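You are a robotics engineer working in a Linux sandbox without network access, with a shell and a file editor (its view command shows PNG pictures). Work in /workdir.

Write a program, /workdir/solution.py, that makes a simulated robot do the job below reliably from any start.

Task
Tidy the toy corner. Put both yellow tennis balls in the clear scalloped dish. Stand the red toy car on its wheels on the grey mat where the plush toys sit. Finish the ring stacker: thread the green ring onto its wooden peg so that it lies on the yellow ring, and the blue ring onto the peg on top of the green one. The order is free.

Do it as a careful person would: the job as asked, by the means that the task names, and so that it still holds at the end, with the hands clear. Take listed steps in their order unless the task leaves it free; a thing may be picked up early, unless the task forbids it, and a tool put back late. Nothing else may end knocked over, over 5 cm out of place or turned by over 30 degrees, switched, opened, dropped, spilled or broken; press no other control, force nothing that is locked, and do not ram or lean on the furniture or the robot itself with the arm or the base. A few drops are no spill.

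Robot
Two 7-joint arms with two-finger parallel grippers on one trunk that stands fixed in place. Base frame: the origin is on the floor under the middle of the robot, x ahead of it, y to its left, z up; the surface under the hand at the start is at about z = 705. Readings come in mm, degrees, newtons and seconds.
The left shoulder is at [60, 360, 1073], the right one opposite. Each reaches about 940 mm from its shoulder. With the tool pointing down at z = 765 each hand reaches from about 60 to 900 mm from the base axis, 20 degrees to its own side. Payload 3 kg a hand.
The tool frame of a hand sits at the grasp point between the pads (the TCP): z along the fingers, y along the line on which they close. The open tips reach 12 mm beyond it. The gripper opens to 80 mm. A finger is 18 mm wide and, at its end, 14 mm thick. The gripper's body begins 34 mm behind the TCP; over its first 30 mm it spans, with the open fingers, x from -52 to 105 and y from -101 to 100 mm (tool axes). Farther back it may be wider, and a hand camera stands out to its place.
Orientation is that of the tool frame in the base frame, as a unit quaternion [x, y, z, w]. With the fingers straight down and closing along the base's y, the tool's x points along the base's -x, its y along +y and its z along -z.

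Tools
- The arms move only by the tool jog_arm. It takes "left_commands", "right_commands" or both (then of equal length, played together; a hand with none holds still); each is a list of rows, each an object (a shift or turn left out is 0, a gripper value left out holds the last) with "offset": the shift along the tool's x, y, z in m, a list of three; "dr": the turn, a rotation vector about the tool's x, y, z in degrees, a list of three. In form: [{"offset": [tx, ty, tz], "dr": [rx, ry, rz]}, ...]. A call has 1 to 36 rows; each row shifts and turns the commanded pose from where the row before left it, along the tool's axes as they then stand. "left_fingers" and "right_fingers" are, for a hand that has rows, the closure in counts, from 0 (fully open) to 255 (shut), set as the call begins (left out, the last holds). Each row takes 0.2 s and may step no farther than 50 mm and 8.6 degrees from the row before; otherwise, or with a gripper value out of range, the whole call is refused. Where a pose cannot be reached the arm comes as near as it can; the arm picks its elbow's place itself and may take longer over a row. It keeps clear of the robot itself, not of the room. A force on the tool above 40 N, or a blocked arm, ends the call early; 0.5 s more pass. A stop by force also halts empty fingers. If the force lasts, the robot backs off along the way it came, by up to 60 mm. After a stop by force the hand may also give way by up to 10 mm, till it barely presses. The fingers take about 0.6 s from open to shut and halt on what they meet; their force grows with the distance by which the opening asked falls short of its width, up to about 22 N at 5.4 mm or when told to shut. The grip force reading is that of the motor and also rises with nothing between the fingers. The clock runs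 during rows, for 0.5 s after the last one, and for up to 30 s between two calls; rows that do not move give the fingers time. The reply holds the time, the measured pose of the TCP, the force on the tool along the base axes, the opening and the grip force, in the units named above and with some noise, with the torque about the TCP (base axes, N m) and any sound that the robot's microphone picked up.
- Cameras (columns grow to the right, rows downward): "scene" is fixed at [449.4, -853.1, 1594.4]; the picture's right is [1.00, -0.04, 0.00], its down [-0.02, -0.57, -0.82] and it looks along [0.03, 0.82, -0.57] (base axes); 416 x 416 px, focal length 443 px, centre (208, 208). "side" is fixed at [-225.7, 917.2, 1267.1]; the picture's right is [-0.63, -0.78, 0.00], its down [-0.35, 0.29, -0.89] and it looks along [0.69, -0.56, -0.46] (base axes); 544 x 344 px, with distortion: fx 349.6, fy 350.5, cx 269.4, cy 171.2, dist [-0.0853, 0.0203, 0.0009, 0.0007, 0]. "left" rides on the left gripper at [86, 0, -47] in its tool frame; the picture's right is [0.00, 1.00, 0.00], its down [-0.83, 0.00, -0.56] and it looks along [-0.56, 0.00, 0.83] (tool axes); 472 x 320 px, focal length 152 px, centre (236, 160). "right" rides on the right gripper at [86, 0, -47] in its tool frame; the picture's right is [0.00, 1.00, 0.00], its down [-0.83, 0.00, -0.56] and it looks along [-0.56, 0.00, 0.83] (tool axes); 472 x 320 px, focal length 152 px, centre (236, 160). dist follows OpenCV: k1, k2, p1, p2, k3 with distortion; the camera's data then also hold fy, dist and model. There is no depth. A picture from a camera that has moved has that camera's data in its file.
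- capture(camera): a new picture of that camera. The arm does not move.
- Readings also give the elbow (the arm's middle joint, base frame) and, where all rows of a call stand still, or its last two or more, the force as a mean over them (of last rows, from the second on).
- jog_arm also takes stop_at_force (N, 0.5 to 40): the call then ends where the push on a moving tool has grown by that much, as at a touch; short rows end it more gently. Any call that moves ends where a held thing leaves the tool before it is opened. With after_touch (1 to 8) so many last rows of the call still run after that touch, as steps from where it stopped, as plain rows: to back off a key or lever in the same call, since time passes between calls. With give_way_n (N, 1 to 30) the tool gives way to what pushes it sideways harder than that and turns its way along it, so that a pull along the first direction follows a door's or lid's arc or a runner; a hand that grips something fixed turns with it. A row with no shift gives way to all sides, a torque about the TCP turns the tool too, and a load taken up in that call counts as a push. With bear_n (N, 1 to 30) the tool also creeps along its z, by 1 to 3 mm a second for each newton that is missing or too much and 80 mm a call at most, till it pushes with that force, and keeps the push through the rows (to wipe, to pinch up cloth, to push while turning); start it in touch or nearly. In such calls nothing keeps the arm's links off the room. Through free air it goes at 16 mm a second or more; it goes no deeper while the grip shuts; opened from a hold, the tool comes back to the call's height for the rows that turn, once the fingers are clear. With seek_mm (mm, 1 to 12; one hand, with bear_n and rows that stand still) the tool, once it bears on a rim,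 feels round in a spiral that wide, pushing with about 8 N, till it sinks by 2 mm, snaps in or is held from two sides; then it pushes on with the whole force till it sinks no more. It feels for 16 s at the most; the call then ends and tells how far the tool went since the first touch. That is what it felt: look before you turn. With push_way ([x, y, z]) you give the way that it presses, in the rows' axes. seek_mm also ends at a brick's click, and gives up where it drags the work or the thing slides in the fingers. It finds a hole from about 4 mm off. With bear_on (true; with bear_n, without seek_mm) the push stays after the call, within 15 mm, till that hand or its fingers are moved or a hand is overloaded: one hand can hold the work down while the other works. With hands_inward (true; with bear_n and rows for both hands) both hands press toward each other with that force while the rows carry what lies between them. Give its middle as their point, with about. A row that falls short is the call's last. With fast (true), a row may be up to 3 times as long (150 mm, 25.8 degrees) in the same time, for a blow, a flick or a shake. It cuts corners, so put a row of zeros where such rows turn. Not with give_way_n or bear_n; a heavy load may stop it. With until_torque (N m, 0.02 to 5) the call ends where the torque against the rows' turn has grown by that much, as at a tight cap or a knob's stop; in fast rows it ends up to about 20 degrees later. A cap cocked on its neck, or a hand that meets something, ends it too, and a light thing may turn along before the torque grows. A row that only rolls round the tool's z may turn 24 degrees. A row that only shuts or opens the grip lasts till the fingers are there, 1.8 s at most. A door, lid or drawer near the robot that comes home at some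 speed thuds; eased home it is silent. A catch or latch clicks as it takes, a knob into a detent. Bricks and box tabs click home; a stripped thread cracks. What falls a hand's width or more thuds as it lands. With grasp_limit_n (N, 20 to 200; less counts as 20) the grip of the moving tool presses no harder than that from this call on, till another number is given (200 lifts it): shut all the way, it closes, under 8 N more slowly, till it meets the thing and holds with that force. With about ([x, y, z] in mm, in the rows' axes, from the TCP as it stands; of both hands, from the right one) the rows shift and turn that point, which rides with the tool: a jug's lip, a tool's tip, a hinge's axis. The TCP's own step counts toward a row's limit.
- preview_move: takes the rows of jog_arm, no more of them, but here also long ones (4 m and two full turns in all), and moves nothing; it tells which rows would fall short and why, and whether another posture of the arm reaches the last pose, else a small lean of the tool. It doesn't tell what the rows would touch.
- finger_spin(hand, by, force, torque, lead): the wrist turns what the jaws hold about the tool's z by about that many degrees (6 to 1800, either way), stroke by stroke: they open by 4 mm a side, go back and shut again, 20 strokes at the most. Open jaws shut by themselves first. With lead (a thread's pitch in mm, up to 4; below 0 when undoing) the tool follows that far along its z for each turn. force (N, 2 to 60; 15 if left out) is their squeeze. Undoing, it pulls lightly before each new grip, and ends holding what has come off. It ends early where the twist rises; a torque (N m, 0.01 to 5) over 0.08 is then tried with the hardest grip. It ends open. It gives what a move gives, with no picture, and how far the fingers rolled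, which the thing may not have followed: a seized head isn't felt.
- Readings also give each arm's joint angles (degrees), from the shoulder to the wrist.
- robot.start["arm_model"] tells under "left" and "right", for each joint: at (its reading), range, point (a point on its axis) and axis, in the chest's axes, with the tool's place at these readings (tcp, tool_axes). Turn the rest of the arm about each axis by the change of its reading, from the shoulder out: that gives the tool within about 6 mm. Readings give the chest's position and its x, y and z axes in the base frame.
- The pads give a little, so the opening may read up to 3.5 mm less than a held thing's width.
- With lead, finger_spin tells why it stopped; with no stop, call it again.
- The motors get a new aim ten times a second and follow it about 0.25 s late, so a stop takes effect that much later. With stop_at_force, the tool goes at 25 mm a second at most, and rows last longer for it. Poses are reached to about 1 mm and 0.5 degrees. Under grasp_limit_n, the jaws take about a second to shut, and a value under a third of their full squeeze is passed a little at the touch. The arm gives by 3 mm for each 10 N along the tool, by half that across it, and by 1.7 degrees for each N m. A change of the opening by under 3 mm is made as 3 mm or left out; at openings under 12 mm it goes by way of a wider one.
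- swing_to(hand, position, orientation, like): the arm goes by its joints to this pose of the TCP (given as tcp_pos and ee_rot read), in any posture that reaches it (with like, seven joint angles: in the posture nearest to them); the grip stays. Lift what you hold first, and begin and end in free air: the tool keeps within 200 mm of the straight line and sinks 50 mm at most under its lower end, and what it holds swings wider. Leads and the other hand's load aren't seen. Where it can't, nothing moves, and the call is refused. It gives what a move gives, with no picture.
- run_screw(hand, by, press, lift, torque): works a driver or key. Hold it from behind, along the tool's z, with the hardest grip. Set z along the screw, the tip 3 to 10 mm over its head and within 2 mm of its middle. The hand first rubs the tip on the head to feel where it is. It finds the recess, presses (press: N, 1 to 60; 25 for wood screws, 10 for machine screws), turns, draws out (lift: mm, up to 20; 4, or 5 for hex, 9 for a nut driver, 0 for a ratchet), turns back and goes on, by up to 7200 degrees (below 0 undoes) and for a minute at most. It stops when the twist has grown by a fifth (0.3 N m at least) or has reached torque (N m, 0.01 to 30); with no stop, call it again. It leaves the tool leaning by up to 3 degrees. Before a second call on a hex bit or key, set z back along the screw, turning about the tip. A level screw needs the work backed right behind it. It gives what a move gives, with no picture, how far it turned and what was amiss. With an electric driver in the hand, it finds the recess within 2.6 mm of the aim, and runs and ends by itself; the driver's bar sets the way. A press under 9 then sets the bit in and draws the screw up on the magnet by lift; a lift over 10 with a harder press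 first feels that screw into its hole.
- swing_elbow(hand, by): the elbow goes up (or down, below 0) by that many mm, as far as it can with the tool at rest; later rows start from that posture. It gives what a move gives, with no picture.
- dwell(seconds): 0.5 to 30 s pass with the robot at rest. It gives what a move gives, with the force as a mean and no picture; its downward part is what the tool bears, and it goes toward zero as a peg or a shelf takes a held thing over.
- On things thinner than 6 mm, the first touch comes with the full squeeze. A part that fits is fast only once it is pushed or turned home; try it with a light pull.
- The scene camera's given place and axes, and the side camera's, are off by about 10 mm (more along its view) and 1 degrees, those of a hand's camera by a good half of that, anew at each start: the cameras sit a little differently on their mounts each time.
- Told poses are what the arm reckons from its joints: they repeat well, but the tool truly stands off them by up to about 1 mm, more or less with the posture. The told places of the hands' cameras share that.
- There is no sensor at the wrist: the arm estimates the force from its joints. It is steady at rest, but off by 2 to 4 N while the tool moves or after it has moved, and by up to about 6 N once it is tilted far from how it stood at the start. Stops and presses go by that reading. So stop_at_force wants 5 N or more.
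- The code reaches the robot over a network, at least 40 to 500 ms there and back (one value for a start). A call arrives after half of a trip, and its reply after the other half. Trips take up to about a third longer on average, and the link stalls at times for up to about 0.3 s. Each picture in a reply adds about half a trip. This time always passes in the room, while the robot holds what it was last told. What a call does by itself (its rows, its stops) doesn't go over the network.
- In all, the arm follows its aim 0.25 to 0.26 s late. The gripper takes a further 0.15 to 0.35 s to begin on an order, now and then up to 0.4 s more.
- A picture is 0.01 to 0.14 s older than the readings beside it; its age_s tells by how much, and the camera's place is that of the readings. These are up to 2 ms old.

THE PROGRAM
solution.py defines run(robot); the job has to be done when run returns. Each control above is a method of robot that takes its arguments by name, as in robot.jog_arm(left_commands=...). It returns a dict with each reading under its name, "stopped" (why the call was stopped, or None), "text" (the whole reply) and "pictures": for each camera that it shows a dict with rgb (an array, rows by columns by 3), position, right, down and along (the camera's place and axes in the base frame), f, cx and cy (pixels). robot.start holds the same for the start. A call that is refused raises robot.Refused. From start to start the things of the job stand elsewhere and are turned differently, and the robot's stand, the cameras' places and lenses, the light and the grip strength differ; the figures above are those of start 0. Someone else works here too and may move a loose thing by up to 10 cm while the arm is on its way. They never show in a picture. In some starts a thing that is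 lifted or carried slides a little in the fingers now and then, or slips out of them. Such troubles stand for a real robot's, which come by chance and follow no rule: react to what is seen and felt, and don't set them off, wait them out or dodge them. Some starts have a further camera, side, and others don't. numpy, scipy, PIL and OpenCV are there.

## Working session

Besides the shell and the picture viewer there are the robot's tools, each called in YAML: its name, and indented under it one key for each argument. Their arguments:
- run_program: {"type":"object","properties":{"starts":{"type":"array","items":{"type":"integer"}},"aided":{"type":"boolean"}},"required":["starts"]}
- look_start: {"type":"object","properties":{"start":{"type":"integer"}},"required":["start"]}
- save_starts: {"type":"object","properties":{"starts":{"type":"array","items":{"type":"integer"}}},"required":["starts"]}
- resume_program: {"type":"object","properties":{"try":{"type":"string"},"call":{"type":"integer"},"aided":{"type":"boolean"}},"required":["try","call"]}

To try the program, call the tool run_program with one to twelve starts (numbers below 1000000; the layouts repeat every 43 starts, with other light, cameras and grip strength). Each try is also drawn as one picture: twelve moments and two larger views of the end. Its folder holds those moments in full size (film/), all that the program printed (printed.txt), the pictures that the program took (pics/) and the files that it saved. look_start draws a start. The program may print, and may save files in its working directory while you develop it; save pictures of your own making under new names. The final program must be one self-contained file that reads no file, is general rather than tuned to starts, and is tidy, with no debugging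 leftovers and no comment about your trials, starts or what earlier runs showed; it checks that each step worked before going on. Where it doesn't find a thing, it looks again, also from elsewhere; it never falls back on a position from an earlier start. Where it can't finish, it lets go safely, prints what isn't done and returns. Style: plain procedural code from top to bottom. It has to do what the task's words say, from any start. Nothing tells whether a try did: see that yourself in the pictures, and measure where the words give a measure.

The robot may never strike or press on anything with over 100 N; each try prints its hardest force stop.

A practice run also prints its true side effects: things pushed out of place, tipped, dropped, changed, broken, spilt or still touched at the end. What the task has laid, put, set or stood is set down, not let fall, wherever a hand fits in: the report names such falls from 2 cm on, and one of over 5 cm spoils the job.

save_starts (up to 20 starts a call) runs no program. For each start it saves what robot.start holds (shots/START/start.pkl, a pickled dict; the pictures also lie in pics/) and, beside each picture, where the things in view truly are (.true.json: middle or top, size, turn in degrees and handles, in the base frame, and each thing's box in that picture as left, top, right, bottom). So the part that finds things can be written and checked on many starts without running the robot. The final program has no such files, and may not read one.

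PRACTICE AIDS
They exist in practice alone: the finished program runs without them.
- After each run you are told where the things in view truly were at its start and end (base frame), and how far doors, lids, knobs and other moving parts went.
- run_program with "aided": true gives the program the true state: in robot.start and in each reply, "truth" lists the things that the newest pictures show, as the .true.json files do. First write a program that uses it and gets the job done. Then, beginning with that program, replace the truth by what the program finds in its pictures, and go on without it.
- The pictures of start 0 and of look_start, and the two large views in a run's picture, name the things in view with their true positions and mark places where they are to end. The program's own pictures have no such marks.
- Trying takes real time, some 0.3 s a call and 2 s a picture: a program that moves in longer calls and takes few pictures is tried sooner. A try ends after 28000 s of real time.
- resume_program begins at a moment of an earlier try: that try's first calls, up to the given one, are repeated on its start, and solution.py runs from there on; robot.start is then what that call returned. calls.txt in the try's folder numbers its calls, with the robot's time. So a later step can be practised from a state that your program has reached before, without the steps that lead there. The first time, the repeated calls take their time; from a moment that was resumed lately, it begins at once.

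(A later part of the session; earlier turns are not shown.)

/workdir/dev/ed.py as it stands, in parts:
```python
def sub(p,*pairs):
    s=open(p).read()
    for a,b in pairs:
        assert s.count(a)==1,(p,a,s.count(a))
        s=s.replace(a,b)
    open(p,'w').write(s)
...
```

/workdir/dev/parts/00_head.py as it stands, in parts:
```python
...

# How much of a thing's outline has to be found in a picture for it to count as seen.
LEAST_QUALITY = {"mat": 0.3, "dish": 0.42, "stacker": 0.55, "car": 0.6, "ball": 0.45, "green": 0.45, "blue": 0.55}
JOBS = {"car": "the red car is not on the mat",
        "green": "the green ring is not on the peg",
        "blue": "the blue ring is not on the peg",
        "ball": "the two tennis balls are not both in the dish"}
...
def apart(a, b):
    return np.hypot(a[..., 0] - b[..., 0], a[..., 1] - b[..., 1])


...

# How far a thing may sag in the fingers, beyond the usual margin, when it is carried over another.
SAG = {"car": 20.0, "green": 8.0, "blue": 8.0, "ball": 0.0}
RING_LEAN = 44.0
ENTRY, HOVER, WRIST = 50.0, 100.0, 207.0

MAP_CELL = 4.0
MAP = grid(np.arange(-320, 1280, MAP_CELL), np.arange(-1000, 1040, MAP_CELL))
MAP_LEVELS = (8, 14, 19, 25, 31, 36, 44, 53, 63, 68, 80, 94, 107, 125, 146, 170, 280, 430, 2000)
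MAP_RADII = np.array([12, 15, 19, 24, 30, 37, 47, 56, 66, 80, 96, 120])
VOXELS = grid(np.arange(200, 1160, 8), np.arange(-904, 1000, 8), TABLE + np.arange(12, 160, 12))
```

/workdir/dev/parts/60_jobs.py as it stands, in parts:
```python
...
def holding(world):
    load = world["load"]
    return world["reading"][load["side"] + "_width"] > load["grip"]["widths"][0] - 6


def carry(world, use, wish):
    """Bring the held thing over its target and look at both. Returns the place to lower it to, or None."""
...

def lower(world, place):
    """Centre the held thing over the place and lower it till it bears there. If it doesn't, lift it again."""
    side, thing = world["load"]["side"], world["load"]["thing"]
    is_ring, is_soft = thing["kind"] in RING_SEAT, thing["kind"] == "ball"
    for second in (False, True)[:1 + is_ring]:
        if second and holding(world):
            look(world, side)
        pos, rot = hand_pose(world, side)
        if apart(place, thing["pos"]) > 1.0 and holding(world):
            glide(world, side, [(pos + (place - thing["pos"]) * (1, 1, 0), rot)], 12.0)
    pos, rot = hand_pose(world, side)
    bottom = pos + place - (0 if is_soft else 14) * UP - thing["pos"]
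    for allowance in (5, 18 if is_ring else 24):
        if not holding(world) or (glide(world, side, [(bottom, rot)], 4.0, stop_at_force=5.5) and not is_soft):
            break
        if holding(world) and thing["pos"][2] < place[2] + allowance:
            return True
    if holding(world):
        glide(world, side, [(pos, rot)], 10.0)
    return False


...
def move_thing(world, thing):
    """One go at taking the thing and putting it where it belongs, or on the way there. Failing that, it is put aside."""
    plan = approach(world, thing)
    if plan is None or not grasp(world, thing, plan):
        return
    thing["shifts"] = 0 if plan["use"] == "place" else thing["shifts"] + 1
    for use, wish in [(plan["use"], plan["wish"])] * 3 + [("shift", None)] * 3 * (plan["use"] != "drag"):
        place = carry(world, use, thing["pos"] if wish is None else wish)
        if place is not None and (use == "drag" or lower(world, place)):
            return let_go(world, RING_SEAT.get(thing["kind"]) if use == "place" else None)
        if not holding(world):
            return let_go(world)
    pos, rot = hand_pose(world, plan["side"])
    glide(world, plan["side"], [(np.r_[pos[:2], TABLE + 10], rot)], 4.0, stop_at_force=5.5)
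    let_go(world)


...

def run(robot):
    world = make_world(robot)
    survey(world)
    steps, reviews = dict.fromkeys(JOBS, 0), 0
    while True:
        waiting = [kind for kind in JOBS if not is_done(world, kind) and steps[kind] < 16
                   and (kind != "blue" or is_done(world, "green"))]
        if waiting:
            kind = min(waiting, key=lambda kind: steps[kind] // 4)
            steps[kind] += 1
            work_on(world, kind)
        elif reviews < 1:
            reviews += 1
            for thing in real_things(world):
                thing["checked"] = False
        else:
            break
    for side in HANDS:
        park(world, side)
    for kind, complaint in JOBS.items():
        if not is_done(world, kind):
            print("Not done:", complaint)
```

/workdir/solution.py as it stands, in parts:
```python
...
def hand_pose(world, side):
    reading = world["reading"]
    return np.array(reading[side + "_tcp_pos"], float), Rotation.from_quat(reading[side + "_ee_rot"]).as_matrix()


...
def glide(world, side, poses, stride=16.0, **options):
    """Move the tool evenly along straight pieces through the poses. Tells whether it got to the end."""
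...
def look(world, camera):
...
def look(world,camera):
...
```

run_program:
  starts: [172,173,174,175,177,179,183,184,186,187,190,192]
  aided: true

```text
start 172: the program ran to its end; ended at 288 s after 118 calls; force stops 0; side effects: none; picture: runs/019_start172/film.png
truly, at the start (base frame, mm): tennis ball middle [554.0, 588.0, 738.0], turned -4.0 degrees; clear scalloped dish middle [544.0, 312.0, 720.0], turned 68.0 degrees; tennis ball middle [321.0, 652.0, 738.0], turned 166.0 degrees; toy car middle [912.0, 179.0, 736.0], turned -19.0 degrees; grey top top [865.0, 659.0, 705.0], turned -90.0 degrees; green stacking ring middle [280.0, 209.0, 714.0], turned -1.0 degrees; ring stacker middle [632.0, 52.0, 776.0], turned -170.0 degrees; blue stacking ring middle [480.0, -61.0, 714.0], turned -90.0 degrees; yellow stacking ring middle [632.0, 52.0, 766.0], turned -171.0 degrees; orange stacking ring middle [632.0, 52.0, 748.0], turned -171.0 degrees; red stacking ring middle [632.0, 52.0, 730.0], turned -170.0 degrees; red cube block middle [630.0, -140.0, 721.0], turned -90.0 degrees; blue cylinder block middle [608.0, -193.0, 724.0], turned -73.0 degrees; shape sorter lid middle [763.0, -215.0, 794.0], turned to -0.0 degrees (shut 0.0, open 115.0); yellow triangle block middle [635.0, -243.0, 724.0], turned -56.0 degrees; shape sorter box middle [765.0, -215.0, 747.0], turned -90.0 degrees
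truly, at the end (base frame, mm): tennis ball middle [517.0, 268.0, 742.0], turned -34.0 degrees; clear scalloped dish middle [544.0, 312.0, 720.0], turned 68.0 degrees; tennis ball middle [549.0, 345.0, 742.0], turned 166.0 degrees; toy car middle [818.0, 585.0, 736.0], turned 6.0 degrees; grey top top [865.0, 659.0, 705.0], turned -90.0 degrees; green stacking ring middle [633.0, 52.0, 784.0], turned 107.0 degrees; ring stacker middle [632.0, 52.0, 776.0], turned -171.0 degrees; blue stacking ring middle [633.0, 51.0, 802.0], turned -90.0 degrees; glockenspiel mallet middle [512.0, -470.0, 713.0], turned -90.0 degrees; toy glockenspiel middle [600.0, -470.0, 718.0], turned -90.0 degrees
truly, parts that move: shape sorter lid turns from 0 (shut) to 115 (open) degrees: -0 at the start, -0 to -0 on the way, -0 at the end; rear wheels of the red toy car turns from 0 (shut) to 360 (open) degrees: 0 at the start, -0.6 to 3.4 on the way, 3.2 at the end; front wheels of the red toy car turns from 0 (shut) to 360 (open) degrees: 0 at the start, -2.5 to 0 on the way, -2.5 at the end; music box drum turns from 0 (shut) to 360 (open) degrees: 0 at the start, 0 to 0 on the way, 0 at the end
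end t288 pics 34 cpu 58

start 173: the program ran to its end; ended at 277 s after 120 calls; force stops 0; side effects: none; picture: runs/019_start173/film.png
truly, at the start (base frame, mm): tennis ball middle [491.0, 268.0, 738.0], turned 142.0 degrees; clear scalloped dish middle [525.0, -105.0, 720.0], turned -113.0 degrees; tennis ball middle [320.0, 45.0, 738.0], turned -98.0 degrees; toy car middle [771.0, -117.0, 736.0], turned 64.0 degrees; grey top top [865.0, 209.0, 705.0], turned -90.0 degrees; green stacking ring middle [290.0, -300.0, 714.0], turned -7.0 degrees; ring stacker middle [698.0, -360.0, 776.0], turned 44.0 degrees; blue stacking ring middle [543.0, -378.0, 714.0], turned 98.0 degrees; yellow stacking ring middle [698.0, -360.0, 766.0], turned 44.0 degrees; orange stacking ring middle [698.0, -360.0, 748.0], turned 44.0 degrees; red stacking ring middle [698.0, -360.0, 730.0], turned 44.0 degrees; front wheels of the red toy car middle [787.0, -84.0, 721.0], turned to 0.0 degrees (shut 0.0, open 360.0); grey plush raccoon middle [1019.0, 176.0, 795.0]; red cube block middle [630.0, -590.0, 721.0], turned -90.0 degrees; red plush dog middle [1017.0, 356.0, 808.0]
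truly, at the end (base frame, mm): tennis ball middle [571.0, -95.0, 742.0], turned 157.0 degrees; clear scalloped dish middle [525.0, -105.0, 720.0], turned -113.0 degrees; tennis ball middle [485.0, -96.0, 742.0], turned -98.0 degrees; toy car middle [756.0, 136.0, 736.0], turned 69.0 degrees; grey top top [865.0, 209.0, 705.0], turned -90.0 degrees; green stacking ring middle [698.0, -361.0, 784.0], turned 23.0 degrees; ring stacker middle [698.0, -360.0, 776.0], turned 44.0 degrees; blue stacking ring middle [699.0, -360.0, 802.0], turned 95.0 degrees
truly, parts that move: front wheels of the red toy car turns from 0 (shut) to 360 (open) degrees: 0 at the start, 0 to 1.5 on the way, 1.5 at the end; shape sorter lid turns from 0 (shut) to 115 (open) degrees: -0 at the start, -0 to -0 on the way, -0 at the end; rear wheels of the red toy car turns from 0 (shut) to 360 (open) degrees: 0 at the start, 0 to 0.7 on the way, 0.7 at the end; left birch drawer slides from 0 (shut) to 304 (open) mm: 0 at the start, 0 to 0 on the way, 0 at the end; top grey drawer slides from 0 (shut) to 296 (open) mm: 0 at the start, 0 to 0 on the way, 0 at the end; middle grey drawer slides from 0 (shut) to 296 (open) mm: 0 at the start, 0 to 0 on the way, 0 at the end
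end t276 pics 33 cpu 61

start 174: the program ran to its end; ended at 274 s after 127 calls; force stops 0; side effects: none; picture: runs/019_start174/film.png
truly, at the start (base frame, mm): tennis ball middle [583.0, 736.0, 738.0], turned 127.0 degrees; clear scalloped dish middle [542.0, 432.0, 720.0], turned -27.0 degrees; tennis ball middle [380.0, 745.0, 738.0], turned 74.0 degrees; toy car middle [896.0, 246.0, 736.0], turned -128.0 degrees; grey top top [865.0, 658.0, 705.0], turned -90.0 degrees; green stacking ring middle [293.0, 89.0, 714.0], turned 152.0 degrees; ring stacker middle [548.0, 146.0, 776.0], turned 12.0 degrees; blue stacking ring middle [416.0, 80.0, 714.0], turned -90.0 degrees; yellow stacking ring middle [548.0, 146.0, 766.0], turned 12.0 degrees; orange stacking ring middle [548.0, 146.0, 748.0], turned 12.0 degrees; red stacking ring middle [548.0, 146.0, 730.0], turned 12.0 degrees; red cube block middle [630.0, -140.0, 721.0], turned -90.0 degrees; blue cylinder block middle [608.0, -193.0, 724.0], turned -73.0 degrees; shape sorter lid middle [763.0, -215.0, 794.0], turned to -0.0 degrees (shut 0.0, open 115.0); yellow triangle block middle [635.0, -243.0, 724.0], turned -56.0 degrees
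truly, at the end (base frame, mm): tennis ball middle [558.0, 375.0, 742.0], turned 127.0 degrees; clear scalloped dish middle [542.0, 432.0, 720.0], turned -27.0 degrees; tennis ball middle [549.0, 464.0, 742.0], turned 75.0 degrees; toy car middle [806.0, 584.0, 736.0], turned -173.0 degrees; grey top top [865.0, 658.0, 705.0], turned -90.0 degrees; green stacking ring middle [548.0, 146.0, 784.0], turned 136.0 degrees; ring stacker middle [548.0, 146.0, 776.0], turned 12.0 degrees; blue stacking ring middle [549.0, 147.0, 802.0], turned -95.0 degrees; glockenspiel mallet middle [512.0, -470.0, 713.0], turned -90.0 degrees; toy glockenspiel middle [600.0, -470.0, 718.0], turned -90.0 degrees
truly, parts that move: shape sorter lid turns from 0 (shut) to 115 (open) degrees: -0 at the start, -0 to -0 on the way, -0 at the end; front wheels of the red toy car turns from 0 (shut) to 360 (open) degrees: 0 at the start, -1.2 to 221.5 on the way, 216.8 at the end; rear wheels of the red toy car turns from 0 (shut) to 360 (open) degrees: 0 at the start, -0.4 to 2.1 on the way, -0.4 at the end
end t274 pics 38 cpu 64

start 175: the program ran to its end; ended at 265 s after 115 calls; force stops 0; side effects: none; picture: runs/019_start175/film.png
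truly, at the start (base frame, mm): tennis ball middle [582.0, 672.0, 738.0], turned -165.0 degrees; clear scalloped dish middle [500.0, 407.0, 720.0], turned -90.0 degrees; tennis ball middle [351.0, 622.0, 738.0], turned 130.0 degrees; toy car middle [920.0, 219.0, 736.0], turned -152.0 degrees; grey top top [865.0, 559.0, 705.0], turned -90.0 degrees; green stacking ring middle [344.0, 170.0, 714.0], turned -96.0 degrees; ring stacker middle [675.0, -18.0, 776.0], turned 143.0 degrees; blue stacking ring middle [500.0, 109.0, 714.0], turned -138.0 degrees; yellow stacking ring middle [675.0, -18.0, 766.0], turned 143.0 degrees; orange stacking ring middle [675.0, -18.0, 748.0], turned 143.0 degrees; red stacking ring middle [675.0, -18.0, 730.0], turned 143.0 degrees; red cube block middle [630.0, -240.0, 721.0], turned -90.0 degrees
truly, at the end (base frame, mm): tennis ball middle [538.0, 366.0, 742.0], turned -153.0 degrees; clear scalloped dish middle [500.0, 407.0, 720.0], turned -90.0 degrees; tennis ball middle [461.0, 406.0, 742.0], turned 130.0 degrees; toy car middle [805.0, 487.0, 736.0], turned -125.0 degrees; grey top top [865.0, 559.0, 705.0], turned -90.0 degrees; green stacking ring middle [676.0, -18.0, 784.0], turned -122.0 degrees; ring stacker middle [675.0, -18.0, 776.0], turned 143.0 degrees; blue stacking ring middle [677.0, -18.0, 802.0], turned -142.0 degrees; glockenspiel mallet middle [512.0, -570.0, 713.0], turned -90.0 degrees
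truly, parts that move: shape sorter lid turns from 0 (shut) to 115 (open) degrees: -0 at the start, -0 to -0 on the way, -0 at the end; front wheels of the red toy car turns from 0 (shut) to 360 (open) degrees: 0 at the start, 0 to 1.1 on the way, 1.1 at the end; rear wheels of the red toy car turns from 0 (shut) to 360 (open) degrees: 0 at the start, 0 to 0.7 on the way, 0.7 at the end
end t265 pics 35 cpu 61

start 177: the program ran to its end; ended at 305 s after 131 calls; force stops 0; side effects: none; picture: runs/019_start177/film.png
truly, at the start (base frame, mm): tennis ball middle [591.0, 396.0, 738.0], turned -97.0 degrees; clear scalloped dish middle [648.0, 98.0, 720.0], turned -78.0 degrees; tennis ball middle [321.0, 418.0, 738.0], turned -38.0 degrees; toy car middle [902.0, 95.0, 736.0], turned 23.0 degrees; grey top top [865.0, 459.0, 705.0], turned -90.0 degrees; green stacking ring middle [385.0, 65.0, 714.0], turned -99.0 degrees; ring stacker middle [781.0, -135.0, 776.0], turned 134.0 degrees; blue stacking ring middle [530.0, -109.0, 714.0], turned 38.0 degrees; yellow stacking ring middle [781.0, -135.0, 766.0], turned 134.0 degrees; orange stacking ring middle [781.0, -135.0, 748.0], turned 134.0 degrees; red stacking ring middle [781.0, -135.0, 730.0], turned 134.0 degrees; red cube block middle [630.0, -340.0, 721.0], turned -90.0 degrees; blue cylinder block middle [608.0, -393.0, 724.0], turned -73.0 degrees
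truly, at the end (base frame, mm): tennis ball middle [638.0, 135.0, 742.0], turned -97.0 degrees; clear scalloped dish middle [648.0, 98.0, 720.0], turned -78.0 degrees; tennis ball middle [634.0, 56.0, 742.0], turned -120.0 degrees; toy car middle [760.0, 361.0, 736.0], turned 32.0 degrees; grey top top [865.0, 459.0, 705.0], turned -90.0 degrees; green stacking ring middle [781.0, -134.0, 784.0], turned -99.0 degrees; ring stacker middle [781.0, -135.0, 776.0], turned 134.0 degrees; blue stacking ring middle [779.0, -134.0, 802.0], turned 37.0 degrees; green hexagon block middle [608.0, -499.0, 724.0], turned -39.0 degrees
truly, parts that move: shape sorter lid turns from 0 (shut) to 115 (open) degrees: -0 at the start, -0 to -0 on the way, -0 at the end; rear wheels of the red toy car turns from 0 (shut) to 360 (open) degrees: 0 at the start, -23.8 to 0 on the way, -22.9 at the end; front wheels of the red toy car turns from 0 (shut) to 360 (open) degrees: 0 at the start, -21.1 to 0 on the way, -20 at the end; music box drum turns from 0 (shut) to 360 (open) degrees: 0 at the start, 0 to 0 on the way, 0 at the end
t149 STOP jog_arm blue z39 the held thing left the tool; the commanded pose i
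t149 carry place None (1.4s)
end t305 pics 37 cpu 77

start 179: the program ran to its end; ended at 334 s after 139 calls; force stops 0; side effects: none; picture: runs/019_start179/film.png
truly, at the start (base frame, mm): tennis ball middle [642.0, 303.0, 738.0], turned 168.0 degrees; clear scalloped dish middle [598.0, -79.0, 720.0], turned 168.0 degrees; tennis ball middle [362.0, 293.0, 738.0], turned -72.0 degrees; toy car middle [906.0, -163.0, 736.0], turned 87.0 degrees; grey top top [915.0, 209.0, 705.0], turned -90.0 degrees; green stacking ring middle [300.0, -155.0, 714.0], turned -174.0 degrees; ring stacker middle [865.0, -359.0, 776.0], turned -115.0 degrees; blue stacking ring middle [537.0, -374.0, 714.0], turned 68.0 degrees
truly, at the end (base frame, mm): tennis ball middle [593.0, -46.0, 742.0], turned 156.0 degrees; clear scalloped dish middle [598.0, -79.0, 720.0], turned 168.0 degrees; tennis ball middle [582.0, -125.0, 742.0], turned -108.0 degrees; toy car middle [808.0, 91.0, 736.0], turned 26.0 degrees; grey top top [915.0, 209.0, 705.0], turned -90.0 degrees; green stacking ring middle [866.0, -359.0, 784.0], turned -116.0 degrees; ring stacker middle [865.0, -359.0, 776.0], turned -115.0 degrees; blue stacking ring middle [866.0, -359.0, 802.0], turned 93.0 degrees
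truly, parts that move: shape sorter lid turns from 0 (shut) to 115 (open) degrees: -0 at the start, -0 to -0 on the way, -0 at the end; rear wheels of the red toy car turns from 0 (shut) to 360 (open) degrees: 0 at the start, -310.5 to 0 on the way, -308.3 at the end; front wheels of the red toy car turns from 0 (shut) to 360 (open) degrees: 0 at the start, 0 to 0.8 on the way, 0.1 at the end
end t334 pics 38 cpu 76

start 183: the program ran to its end; ended at 322 s after 136 calls; force stops 0; side effects: none; picture: runs/019_start183/film.png
truly, at the start (base frame, mm): tennis ball middle [604.0, 210.0, 738.0], turned 126.0 degrees; clear scalloped dish middle [550.0, 29.0, 720.0], turned -90.0 degrees; tennis ball middle [489.0, 298.0, 738.0], turned 91.0 degrees; toy car middle [619.0, -150.0, 736.0], turned 14.0 degrees; grey top top [915.0, 208.0, 705.0], turned -90.0 degrees; green stacking ring middle [380.0, -284.0, 714.0], turned -91.0 degrees; ring stacker middle [847.0, -296.0, 776.0], turned 84.0 degrees; blue stacking ring middle [708.0, -350.0, 714.0], turned 124.0 degrees; rear wheels of the red toy car middle [584.0, -159.0, 721.0], turned to 0.0 degrees (shut 0.0, open 360.0); front wheels of the red toy car middle [654.0, -141.0, 721.0], turned to 0.0 degrees (shut 0.0, open 360.0); yellow stacking ring middle [847.0, -296.0, 766.0], turned 84.0 degrees
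truly, at the end (base frame, mm): tennis ball middle [573.0, 47.0, 742.0], turned 126.0 degrees; clear scalloped dish middle [550.0, 29.0, 720.0], turned -90.0 degrees; tennis ball middle [507.0, 1.0, 742.0], turned 78.0 degrees; toy car middle [859.0, 135.0, 736.0], turned 14.0 degrees; grey top top [915.0, 208.0, 705.0], turned -90.0 degrees; green stacking ring middle [848.0, -297.0, 784.0], turned -80.0 degrees; ring stacker middle [847.0, -296.0, 776.0], turned 84.0 degrees; blue stacking ring middle [847.0, -295.0, 802.0], turned 124.0 degrees
truly, parts that move: rear wheels of the red toy car turns from 0 (shut) to 360 (open) degrees: 0 at the start, 0 to 1.5 on the way, 0.9 at the end; front wheels of the red toy car turns from 0 (shut) to 360 (open) degrees: 0 at the start, -1.2 to 0 on the way, -1.2 at the end; shape sorter lid turns from 0 (shut) to 115 (open) degrees: -0 at the start, -0 to -0 on the way, -0 at the end; left birch drawer slides from 0 (shut) to 304 (open) mm: 0 at the start, 0 to 0 on the way, 0 at the end; top grey drawer slides from 0 (shut) to 296 (open) mm: 0 at the start, 0 to 0 on the way, 0 at the end; middle grey drawer slides from 0 (shut) to 296 (open) mm: 0 at the start, 0 to 0 on the way, 0 at the end
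t111 STOP jog_arm green z28 the held thing left the tool; the commanded pose i
t111 carry place None (1.3s)
end t322 pics 37 cpu 74

start 184: the program ran to its end; ended at 272 s after 126 calls; force stops 0; side effects: none; picture: runs/019_start184/film.png
truly, at the start (base frame, mm): tennis ball middle [606.0, 323.0, 738.0], turned -71.0 degrees; clear scalloped dish middle [600.0, 118.0, 720.0], turned -90.0 degrees; tennis ball middle [468.0, 352.0, 738.0], turned 69.0 degrees; toy car middle [804.0, -6.0, 736.0], turned 129.0 degrees; grey top top [965.0, 258.0, 705.0], turned -90.0 degrees; green stacking ring middle [366.0, -100.0, 714.0], turned -61.0 degrees; ring stacker middle [760.0, -318.0, 776.0], turned -94.0 degrees; blue stacking ring middle [753.0, -144.0, 714.0], turned 126.0 degrees; yellow stacking ring middle [760.0, -318.0, 766.0], turned -94.0 degrees; orange stacking ring middle [760.0, -318.0, 748.0], turned -94.0 degrees; red stacking ring middle [760.0, -318.0, 730.0], turned -94.0 degrees; rear wheels of the red toy car middle [827.0, -34.0, 721.0], turned to -0.0 degrees (shut 0.0, open 360.0); front wheels of the red toy car middle [781.0, 22.0, 721.0], turned to -0.0 degrees (shut 0.0, open 360.0); red cube block middle [730.0, -540.0, 721.0], turned -90.0 degrees
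truly, at the end (base frame, mm): tennis ball middle [586.0, 151.0, 742.0], turned -71.0 degrees; clear scalloped dish middle [600.0, 118.0, 720.0], turned -90.0 degrees; tennis ball middle [598.0, 65.0, 742.0], turned 174.0 degrees; toy car middle [897.0, 185.0, 736.0], turned 129.0 degrees; grey top top [965.0, 258.0, 705.0], turned -90.0 degrees; green stacking ring middle [761.0, -319.0, 784.0], turned -60.0 degrees; ring stacker middle [760.0, -318.0, 776.0], turned -94.0 degrees; blue stacking ring middle [761.0, -318.0, 802.0], turned 127.0 degrees
truly, parts that move: rear wheels of the red toy car turns from 0 (shut) to 360 (open) degrees: -0 at the start, -1.3 to 0.1 on the way, -1.1 at the end; front wheels of the red toy car turns from 0 (shut) to 360 (open) degrees: -0 at the start, -1.3 to -0 on the way, -1.2 at the end; left birch drawer slides from 0 (shut) to 304 (open) mm: 0 at the start, 0 to 0 on the way, 0 at the end; shape sorter lid turns from 0 (shut) to 115 (open) degrees: -0 at the start, -0 to -0 on the way, -0 at the end; top grey drawer slides from 0 (shut) to 296 (open) mm: 0 at the start, 0 to 0 on the way, 0 at the end; middle grey drawer slides from 0 (shut) to 296 (open) mm: 0 at the start, 0 to 0 on the way, 0 at the end
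t132 grasp blue right place False (0.2s)
t217 STOP jog_arm  the held thing left the tool; the commanded pose i
end t272 pics 35 cpu 66

start 186: the program ran to its end; ended at 299 s after 124 calls; force stops 0; side effects: none; picture: runs/019_start186/film.png
truly, at the start (base frame, mm): tennis ball middle [489.0, 321.0, 738.0], turned -140.0 degrees; clear scalloped dish middle [641.0, -109.0, 720.0], turned -171.0 degrees; tennis ball middle [393.0, -57.0, 738.0], turned 52.0 degrees; toy car middle [790.0, -398.0, 736.0], turned 68.0 degrees; grey top top [865.0, 209.0, 705.0], turned -90.0 degrees; green stacking ring middle [377.0, -361.0, 714.0], turned -126.0 degrees; ring stacker middle [647.0, -401.0, 776.0], turned 89.0 degrees; blue stacking ring middle [518.0, -348.0, 714.0], turned -80.0 degrees; yellow stacking ring middle [647.0, -401.0, 766.0], turned 89.0 degrees; orange stacking ring middle [647.0, -401.0, 748.0], turned 89.0 degrees; red stacking ring middle [647.0, -401.0, 730.0], turned 89.0 degrees; red cube block middle [630.0, -590.0, 721.0], turned -90.0 degrees; rear wheels of the red toy car middle [776.0, -431.0, 721.0], turned to 0.0 degrees (shut 0.0, open 360.0)
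truly, at the end (base frame, mm): tennis ball middle [682.0, -90.0, 742.0], turned -128.0 degrees; clear scalloped dish middle [641.0, -109.0, 720.0], turned -171.0 degrees; tennis ball middle [605.0, -103.0, 742.0], turned 52.0 degrees; toy car middle [756.0, 89.0, 736.0], turned -171.0 degrees; grey top top [865.0, 209.0, 705.0], turned -90.0 degrees; green stacking ring middle [649.0, -399.0, 784.0], turned -153.0 degrees; ring stacker middle [647.0, -401.0, 776.0], turned 89.0 degrees; blue stacking ring middle [647.0, -401.0, 802.0], turned -80.0 degrees; yellow stacking ring middle [647.0, -401.0, 766.0], turned 89.0 degrees
truly, parts that move: rear wheels of the red toy car turns from 0 (shut) to 360 (open) degrees: 0 at the start, 0 to 232.5 on the way, 231.6 at the end; shape sorter lid turns from 0 (shut) to 115 (open) degrees: -0 at the start, -0 to -0 on the way, -0 at the end; front wheels of the red toy car turns from 0 (shut) to 360 (open) degrees: 0 at the start, 0 to 236.7 on the way, 236.7 at the end
t72 grasp car right drag False (0.3s)
end t299 pics 35 cpu 72

start 187: the program ran to its end; ended at 291 s after 122 calls; force stops 0; side effects: none; picture: runs/019_start187/film.png
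truly, at the start (base frame, mm): tennis ball middle [522.0, 276.0, 738.0], turned -22.0 degrees; clear scalloped dish middle [624.0, -103.0, 720.0], turned -100.0 degrees; tennis ball middle [426.0, 166.0, 738.0], turned -20.0 degrees; toy car middle [896.0, -395.0, 736.0], turned -59.0 degrees; grey top top [915.0, 208.0, 705.0], turned -90.0 degrees; green stacking ring middle [330.0, -290.0, 714.0], turned 82.0 degrees; ring stacker middle [657.0, -395.0, 776.0], turned -153.0 degrees; blue stacking ring middle [530.0, -494.0, 714.0], turned -90.0 degrees; yellow stacking ring middle [657.0, -395.0, 766.0], turned -153.0 degrees; orange stacking ring middle [657.0, -395.0, 748.0], turned -153.0 degrees; red stacking ring middle [657.0, -395.0, 730.0], turned -153.0 degrees; red cube block middle [680.0, -590.0, 721.0], turned -90.0 degrees; blue cylinder block middle [658.0, -643.0, 724.0], turned -73.0 degrees; rear wheels of the red toy car middle [877.0, -364.0, 721.0], turned to 0.0 degrees (shut 0.0, open 360.0); shape sorter lid middle [813.0, -665.0, 794.0], turned to -0.0 degrees (shut 0.0, open 115.0); yellow triangle block middle [685.0, -693.0, 724.0], turned -56.0 degrees
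truly, at the end (base frame, mm): tennis ball middle [646.0, -81.0, 742.0], turned -16.0 degrees; clear scalloped dish middle [624.0, -103.0, 720.0], turned -100.0 degrees; tennis ball middle [588.0, -141.0, 742.0], turned -20.0 degrees; toy car middle [811.0, 93.0, 736.0], turned 17.0 degrees; grey top top [915.0, 208.0, 705.0], turned -90.0 degrees; green stacking ring middle [658.0, -396.0, 784.0], turned 92.0 degrees; ring stacker middle [657.0, -395.0, 776.0], turned -153.0 degrees; blue stacking ring middle [657.0, -397.0, 802.0], turned -90.0 degrees
truly, parts that move: rear wheels of the red toy car turns from 0 (shut) to 360 (open) degrees: 0 at the start, -700.9 to 1 on the way, -700.9 at the end; shape sorter lid turns from 0 (shut) to 115 (open) degrees: -0 at the start, -0 to -0 on the way, -0 at the end; front wheels of the red toy car turns from 0 (shut) to 360 (open) degrees: 0 at the start, -547.1 to 5.2 on the way, -545.8 at the end; left birch drawer slides from 0 (shut) to 304 (open) mm: 0 at the start, 0 to 0 on the way, 0 at the end; top grey drawer slides from 0 (shut) to 296 (open) mm: 0 at the start, 0 to 0 on the way, 0 at the end; middle grey drawer slides from 0 (shut) to 296 (open) mm: 0 at the start, 0 to 0 on the way, 0 at the end
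t208 STOP jog_arm  the held thing left the tool; the commanded pose i
end t290 pics 34 cpu 63

start 190: the program ran to its end; ended at 303 s after 133 calls; force stops 0; side effects: none; picture: runs/019_start190/film.png
truly, at the start (base frame, mm): tennis ball middle [510.0, -7.0, 738.0], turned 159.0 degrees; clear scalloped dish middle [500.0, -198.0, 720.0], turned -90.0 degrees; tennis ball middle [245.0, 45.0, 738.0], turned -57.0 degrees; toy car middle [877.0, -349.0, 736.0], turned 85.0 degrees; grey top top [865.0, 209.0, 705.0], turned -90.0 degrees; green stacking ring middle [338.0, -368.0, 714.0], turned -162.0 degrees; ring stacker middle [650.0, -478.0, 776.0], turned -90.0 degrees; blue stacking ring middle [520.0, -402.0, 714.0], turned -61.0 degrees; yellow stacking ring middle [650.0, -478.0, 766.0], turned -90.0 degrees; orange stacking ring middle [650.0, -478.0, 748.0], turned -90.0 degrees; red stacking ring middle [650.0, -478.0, 730.0], turned -90.0 degrees
truly, at the end (base frame, mm): tennis ball middle [541.0, -186.0, 742.0], turned 170.0 degrees; clear scalloped dish middle [500.0, -198.0, 720.0], turned -90.0 degrees; tennis ball middle [461.0, -189.0, 742.0], turned -57.0 degrees; toy car middle [769.0, 135.0, 736.0], turned 15.0 degrees; grey top top [865.0, 209.0, 705.0], turned -90.0 degrees; green stacking ring middle [651.0, -480.0, 784.0], turned -144.0 degrees; ring stacker middle [650.0, -478.0, 776.0], turned -90.0 degrees; blue stacking ring middle [650.0, -478.0, 802.0], turned -62.0 degrees; yellow stacking ring middle [650.0, -478.0, 766.0], turned -90.0 degrees
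truly, parts that move: shape sorter lid turns from 0 (shut) to 115 (open) degrees: -0 at the start, -0 to -0 on the way, -0 at the end; rear wheels of the red toy car turns from 0 (shut) to 360 (open) degrees: 0 at the start, -54.8 to 0.6 on the way, -54.8 at the end; front wheels of the red toy car turns from 0 (shut) to 360 (open) degrees: 0 at the start, -0.5 to 4 on the way, 3.9 at the end; left birch drawer slides from 0 (shut) to 304 (open) mm: 0 at the start, 0 to 0 on the way, 0 at the end; top grey drawer slides from 0 (shut) to 296 (open) mm: 0 at the start, 0 to 0 on the way, 0 at the end; middle grey drawer slides from 0 (shut) to 296 (open) mm: 0 at the start, 0 to 0 on the way, 0 at the end
end t303 pics 37 cpu 73

start 192: the program ran to its end; ended at 307 s after 133 calls; force stops 0; side effects: none; picture: runs/019_start192/film.png
truly, at the start (base frame, mm): tennis ball middle [641.0, 257.0, 738.0], turned -173.0 degrees; clear scalloped dish middle [613.0, 21.0, 720.0], turned 16.0 degrees; tennis ball middle [385.0, 255.0, 738.0], turned 35.0 degrees; toy car middle [890.0, -249.0, 736.0], turned -90.0 degrees; grey top top [915.0, 308.0, 705.0], turned -90.0 degrees; green stacking ring middle [424.0, -247.0, 714.0], turned 9.0 degrees; ring stacker middle [723.0, -291.0, 776.0], turned -12.0 degrees; blue stacking ring middle [581.0, -291.0, 714.0], turned -102.0 degrees; yellow stacking ring middle [723.0, -291.0, 766.0], turned -12.0 degrees; orange stacking ring middle [723.0, -291.0, 748.0], turned -12.0 degrees; red stacking ring middle [723.0, -291.0, 730.0], turned -12.0 degrees
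truly, at the end (base frame, mm): tennis ball middle [657.0, 32.0, 742.0], turned -162.0 degrees; clear scalloped dish middle [613.0, 21.0, 720.0], turned 16.0 degrees; tennis ball middle [575.0, 27.0, 742.0], turned 34.0 degrees; toy car middle [843.0, 234.0, 736.0], turned 5.0 degrees; grey top top [915.0, 308.0, 705.0], turned -90.0 degrees; green stacking ring middle [724.0, -292.0, 784.0], turned 9.0 degrees; ring stacker middle [723.0, -291.0, 776.0], turned -12.0 degrees; blue stacking ring middle [723.0, -291.0, 802.0], turned -99.0 degrees
truly, parts that move: shape sorter lid turns from 0 (shut) to 115 (open) degrees: -0 at the start, -0 to -0 on the way, -0 at the end; front wheels of the red toy car turns from 0 (shut) to 360 (open) degrees: 0 at the start, 0 to 304.4 on the way, 303 at the end; rear wheels of the red toy car turns from 0 (shut) to 360 (open) degrees: 0 at the start, -675.2 to 0 on the way, -578.4 at the end; left birch drawer slides from 0 (shut) to 304 (open) mm: 0 at the start, 0 to 0 on the way, 0 at the end; top grey drawer slides from 0 (shut) to 296 (open) mm: 0 at the start, 0 to 0 on the way, 0 at the end; middle grey drawer slides from 0 (shut) to 296 (open) mm: 0 at the start, 0 to 0 on the way, 0 at the end
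end t307 pics 36 cpu 68
```

```bash
cd /workdir; for s in 184 187; do echo == $s; grep -B9 -A7 "STOP jog_arm  the" runs/019_start$s/log.txt | cut -c1-175; done
```

```text
== 184
t197 plan_pick ball@[468. 351. 738.] left place c6.7 head 165 lean 0 -> [584.  69. 743.] (2.8s)
  #92 t203 swing_to l   p [468.1 351.1 892.3] q [10, -4, -10, 155, -1, 29, -13] dq 4 F [0.9, -0.8, 2.3] w 79.6  
 #93 look 28 left ma(q0.56 d558)@[762.  35. 705.] di(q0.81 d390)[-2.5 -3.3] st(q0.49 d821)[-0.3 -0.6] ca(q0.91 d597)[-0.4 -2. ]y-0 bl(q0.44 d808)[-0.2 -0.9] ba(q0.91 d217)[ 0.
t203 plan_pick ball@[468. 351. 738.] left place c8.2 head 165 lean 0 -> [654. 100. 748.] (1.7s)
  #94 t206 jog_arm l 1  p [468.2 350.8 891.2] q [11, -4, -10, 154, -1, 30, -13]  F [1.4, 0.4, 3.1] w 79.6  
  #95 t211 jog_arm l 20  p [468.5 350.9 791.6] q [12, 15, -8, 153, 10, 12, -21]  F [0.3, 0.8, 1.9] w 79.6  
 #96 look 29 left ma(q0.46 d524)@[762.  35. 705.] di(q0.59 d349)[-2.4 -3.1] ba(q0.91 d131)[ 0.6 -1.1]
  #97 t214 jog_arm l 10  p [468.2 351.5 741.1] q [7, 25, -3, 150, 13, 5, -24]  F [0.7, 1.3, 2.4] w 79.6  
  #98 t217 jog_arm l 1 255 p [468.1 351.7 740.8] q [7, 25, -3, 150, 13, 5, -24]  F [1.8, -0.8, 1.4] w 44.4 stopped in row 1 (left hand): the held thing left the tool; the comm
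t217 STOP jog_arm  the held thing left the tool; the commanded pose i
t217 grasp ball left place True (0.4s)
  #99 t222 jog_arm l 15  p [442.5 146.2 770.6] q [53, 23, -18, 146, 30, 14, 51]  F [0.6, 1.0, -0.9] w 44.4  
 #100 look 30 scene ma(q0.85 d1038)@[762.  35. 705.] di(q0.78 d1129)[-2.3 -3.1] st(q0.47 d801)[-0.3 -0.6] ca(q0.97 d1100)[-0.5 -2. ]y-0 bl(q0.75 d759)[-0.1 -1.1] baH[1.  0.7 6
  #101 t227 jog_arm l 13  p [598.2  67.3 783.4] q [57, 42, -28, 110, 33, 36, 97]  F [1.7, -0.2, -1.3] w 44.4  
 #102 look 31 left di(q0.85 d163)[-1.6 -4.3] baH[0.2 1.  6.6]
t227 carry place [598.4  65.7 743. ] (3.5s)
  #103 t228 jog_arm l 1  p [598.   64.9 783.4] q [57, 42, -28, 110, 33, 36, 97]  F [2.0, -0.6, -0.4] w 44.4  
== 187
  #78 t190 swing_to l   p [331.8 189.4 844. ] q [17, 0, 25, 159, -40, 44, 27] dq 3 F [-0.2, 0.6, -1.4] w 80.0  
  #79 t193 swing_to l   p [522.5 275.9 891.8] q [26, 5, -15, 143, 3, 32, 38] dq 2 F [-0.2, -0.2, -0.7] w 80.0  
 #80 look 23 left ma(q0.86 d429)@[712. -15. 705.] ca(q0.87 d448)[ 0.4 -0.4]y-0 ba(q0.67 d219)[ 0.9 -0.5] ba(q0.94 d225)[-0.  -0.8]
t193 plan_pick ball@[522. 275. 738.] left place c3.9 head -150 lean 0 -> [ 588. -115.  743.] (1.7s)
  #81 t196 jog_arm l 1  p [521.  274.5 892.3] q [26, 5, -15, 144, 2, 32, 39]  F [1.2, -0.4, -1.1] w 80.0  
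  #82 t201 jog_arm l 21  p [521.8 275.2 791.8] q [24, 21, -12, 142, 13, 18, 31]  F [0.1, -1.2, 0.0] w 80.0  
 #83 look 24 left ba(q0.96 d138)[-0.3 -0.7]
  #84 t205 jog_arm l 10  p [522.3 274.8 741.3] q [20, 30, -7, 139, 16, 12, 28]  F [1.1, -0.3, 0.8] w 80.0  
  #85 t208 jog_arm l 1 255 p [522.3 275.3 740.3] q [20, 30, -7, 139, 16, 12, 28]  F [0.8, 0.1, -0.1] w 42.1 stopped in row 1 (left hand): the held thing left the tool; the com
t208 STOP jog_arm  the held thing left the tool; the commanded pose i
t208 grasp ball left place True (0.5s)
  #86 t213 jog_arm l 14  p [589.8  86.2 758.9] q [38, 39, -10, 114, 14, 28, 51]  F [0.4, 1.5, -0.5] w 42.1  
 #87 look 25 scene ma(q0.82 d1122)@[712. -15. 705.] di(q0.76 d1076)[-0.9 -2.5] st(q0.53 d916)[ 0.7 -0.5] ca(q0.98 d1151)[ 0.1 -0.3]y-0 bl(q0.70 d872)[ 0.8 -0.4] ba(q0.65 d1321
  #88 t218 jog_arm l 13  p [648.9 -79.2 782.1] q [44, 56, -10, 77, 11, 48, 66]  F [0.4, -0.9, 0.1] w 42.1  
 #89 look 26 left di(q0.49 d111)[-3.5 -3.3] baH[-0.6  0.5  7.8]
t218 carry place [645.9 -80.9 743. ] (2.9s)
  #90 t220 jog_arm l 1  p [646.6 -80.7 782.4] q [44, 56, -10, 77, 11, 48, 66]  F [1.5, -0.9, -0.9] w 42.1  
```

```bash
cd /workdir/dev; cp -r parts /tmp/parts_v3; python3 - <<'E'
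from ed import *
sub('parts/00_head.py',
('''

# How far a thing may sag in the fingers, beyond the usual margin, when it is carried over another.
SAG = {"car": 20.0, "green": 8.0, "blue": 8.0, "ball": 0.0}
RING_LEAN = 44.0
ENTRY, HOVER, WRIST = 50.0, 100.0, 207.0

MAP_CELL = 4.0
''','''
# The grids on which free space is worked out.
MAP_CELL = 4.0
'''),
('''# How much of a thing's outline has''','''# The fingers go in by ENTRY along themselves, from a pose HOVER higher up. The wrist lies WRIST behind the TCP.
ENTRY, HOVER, WRIST = 50.0, 100.0, 207.0
# A ring is threaded with the hand leaning so far that the peg passes in front of the palm.
RING_LEAN = 44.0
# How far a thing may sag in the fingers, beyond the usual margin, when it is carried over another.
SAG = {"car": 20.0, "green": 8.0, "blue": 8.0, "ball": 0.0}

# How much of a thing's outline has'''),
('''LEAST_QUALITY = {"mat": 0.3, "dish": 0.42, "stacker": 0.55, "car": 0.6, "ball": 0.45, "green": 0.45, "blue": 0.55}
''','''LEAST_QUALITY = {"mat": 0.3, "dish": 0.42, "stacker": 0.55, "car": 0.6, "ball": 0.45, "green": 0.45, "blue": 0.55}

# The parts of the job in their order, each with what is printed if it stays undone.
'''))
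sub('parts/60_jobs.py',
('''    for second in (False, True)[:1 + is_ring]:
        if second and holding(world):
            look(world, side)
        pos, rot = hand_pose(world, side)
        if apart(place, thing["pos"]) > 1.0 and holding(world):
            glide(world, side, [(pos + (place - thing["pos"]) * (1, 1, 0), rot)], 12.0)
    pos, rot''','''    centre_over(world, place)
    if is_ring and holding(world):
        look(world, side)
        centre_over(world, place)
    pos, rot'''),
('''def lower(world, place):''','''def centre_over(world, place):
    side, thing = world["load"]["side"], world["load"]["thing"]
    pos, rot = hand_pose(world, side)
    if apart(place, thing["pos"]) > 1.0 and holding(world):
        glide(world, side, [(pos + (place - thing["pos"]) * (1, 1, 0), rot)], 12.0)


def lower(world, place):'''),
('''    for use, wish in [(plan["use"], plan["wish"])] * 3 + [("shift", None)] * 3 * (plan["use"] != "drag"):
        place = carry(world, use, thing["pos"] if wish is None else wish)
''','''    for attempt in range(3 if plan["use"] == "drag" else 6):
        use, wish = (plan["use"], plan["wish"]) if attempt < 3 else ("shift", thing["pos"])
        place = carry(world, use, wish)
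'''),
('''    steps, reviews = dict.fromkeys(JOBS, 0), 0
''','''    steps, reviewed = dict.fromkeys(JOBS, 0), False
'''),
('''        elif reviews < 1:
            reviews += 1
''','''        elif not reviewed:
            reviewed = True
'''),
('''def run(robot):
''','''def run(robot):
    """Work through the parts of the job, setting aside one that stalls; then look at everything once more."""
'''))
E
./build.sh clean; cd ..; python3 - <<'E'
import ast,re,collections
s=open('solution.py').read(); t=ast.parse(s)
names=[n.name for n in t.body if isinstance(n,ast.FunctionDef)]+[x.id for n in t.body if isinstance(n,ast.Assign) for g in n.targets for x in ast.walk(g) if isinstance(x,ast.Name)]
print('unused',[n for n in names if len(re.findall(r'\b%s\b'%n,s))<2])
for f in t.body:
    if isinstance(f,ast.FunctionDef):
        st={x.id for x in ast.walk(f) if isinstance(x,ast.Name) and isinstance(x.ctx,ast.Store)}|{a.arg for a in f.args.args}
        ld={x.id for x in ast.walk(f) if isinstance(x,ast.Name) and isinstance(x.ctx,ast.Load)}
        if st-ld-{'_'}: print(f.name,st-ld)
K=collections.Counter(re.findall(r'"([a-z_ ]+)"',s)); print([k for k,c in K.items() if c==1])
for i,l in enumerate(s.split('\n'),1):
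    if len(l)>120: print(i,len(l),l.strip()[:140])
E
```

```text
1460 ../solution.py
unused ['run']
['the red car is not on the mat', 'the green ring is not on the peg', 'the blue ring is not on the peg', 'the two tennis balls are not both in the dish', 'ij', 'cx', 'cy', 'fy', 'down', 'along', 'position', 'light', 'constant', '_tcp_pos', '_ee_rot', 'weight', 'arm_model', 'chest position', 'point', 'tool_axes', '_joint angles', 'taker', 'refused', 'stopped', 'left the tool', '_fingers', 'dr', 'swing_to', 'dwell', 'wish']
257 122 shares.append((sample(view["masks"][kind], probes) * seen).sum(1) / np.maximum(seen.sum(1), 0.55 * seen.shape[1]))
301 128 seen = (sample(view["hidden"], pixels - 2 * normals, 1.0) < 0.5) & (sample(view["hidden"], pixels + 3 * normals, 1.0) < 0.5)
374 124 known = [thing for thing in world["tracks"] if thing["kind"] == kind and thing["checked"] and not is_held(world, thing)]
464 122 runs.append(ndimage.uniform_filter1d(edge.astype(np.float32), span, 1 - axis, mode="constant", origin=-span // 2))
497 124 slopes = weight @ np.concatenate([-twist.swapaxes(1, 2), cross_matrix(local), (told_rot @ twist).swapaxes(1, 2)], 2)
523 125 return track["kind"] not in SHAPES or match_scores(world, view, track["kind"], track["pos"][None], track["rot"])[0] < 0.3
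573 121 fits = [fit for fit in fits if fit["quality"] >= least - 0.15 * any(apart(fit["pos"], pos) < 12 for pos in known)
695 121 palm = [(x, y, -48, 16) for x in (-9, 9) for y in range(-88, 89, 22)] + [(0, y, -75, 32) for y in range(-70, 71, 35)]
697 126 return np.array(fingers + palm + camera + [(0, 0, -120, 52), (0, 0, -165, 52), (0, 0, -207, 56), (0, 0, -245, 52)], float)
717 122 "rot": Rotation.from_matrix(np.array(model["tool_axes"], float).T).as_matrix(), "neighbour": np.zeros((1, 4))}
761 141 wrists = np.array([(0, 50, roll) for roll in (-175, -110, -40, 30, 95)] + [(-75, 30, -120), (75, 30, -120), (-75, 30, 30), (75, 30, 30)])
788 128 (wrist + 75 * back + 78 * hinge, 48), (wrist + 74 * hinge, 54), (wrist, 55), ((wrist + points[..., 6, :]) / 2, 54)]
789 122 return np.stack([np.concatenate([centre, np.full_like(centre[..., :1], radius)], -1) for centre, radius in parts], -2)
879 126 costs = tight[index] + strain(arm, floors, postures).max(1) + haste * np.abs(postures[:, -1] - joints(world, side)).max(1)
915 123 places = grid(np.arange(330, 930, 15), np.arange(-700, 800, 15), [TABLE + MIDDLE_HEIGHT[thing["kind"]]]).reshape(-1, 3)
979 132 path = middle + share[:, None] * chord[:, None] + np.sin(np.pi * share)[:, None] * (bow[:, None] * np.cross(UP, chord))[:, None]
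1001 122 postures, followed = trace(arm, angles, np.hstack([path[:, ::2], last]), np.hstack([rots[:, ::2], rots[:, [-1] * 4]]))
1070 122 times = np.r_[0, np.cumsum(np.maximum(np.linalg.norm(np.diff(positions, axis=0), axis=1) / stride, turns / 5) + 1e-4)]
1252 124 if looked == side and np.abs(joints(world, side) - hover).max() < 35 and apart(pos, hand_pose(world, side)[0]) < 40:
1304 121 nearest = target["places"][(target["costs"] + np.linalg.norm(target["places"] - place, axis=1) / 2).argmin()]
1312 124 plan, place = choose_plan(thing, [plan_carry(world, side, thing, [option], target, floors) for _ in range(2)]), None
1363 122 thing.update(rot=turn_z(heading_of(thing["rot"][:, 0]) if thing["kind"] == "car" else 0.0), checked=False, close=None)
1372 121 """One go at taking the thing and putting it where it belongs, or on the way there. Failing that, it is put aside."""
1398 122 return stacker is not None and apart(thing["pos"], stacker["pos"]) < 15 and abs(thing["pos"][2] - RING_SEAT[kind]) < 8
```

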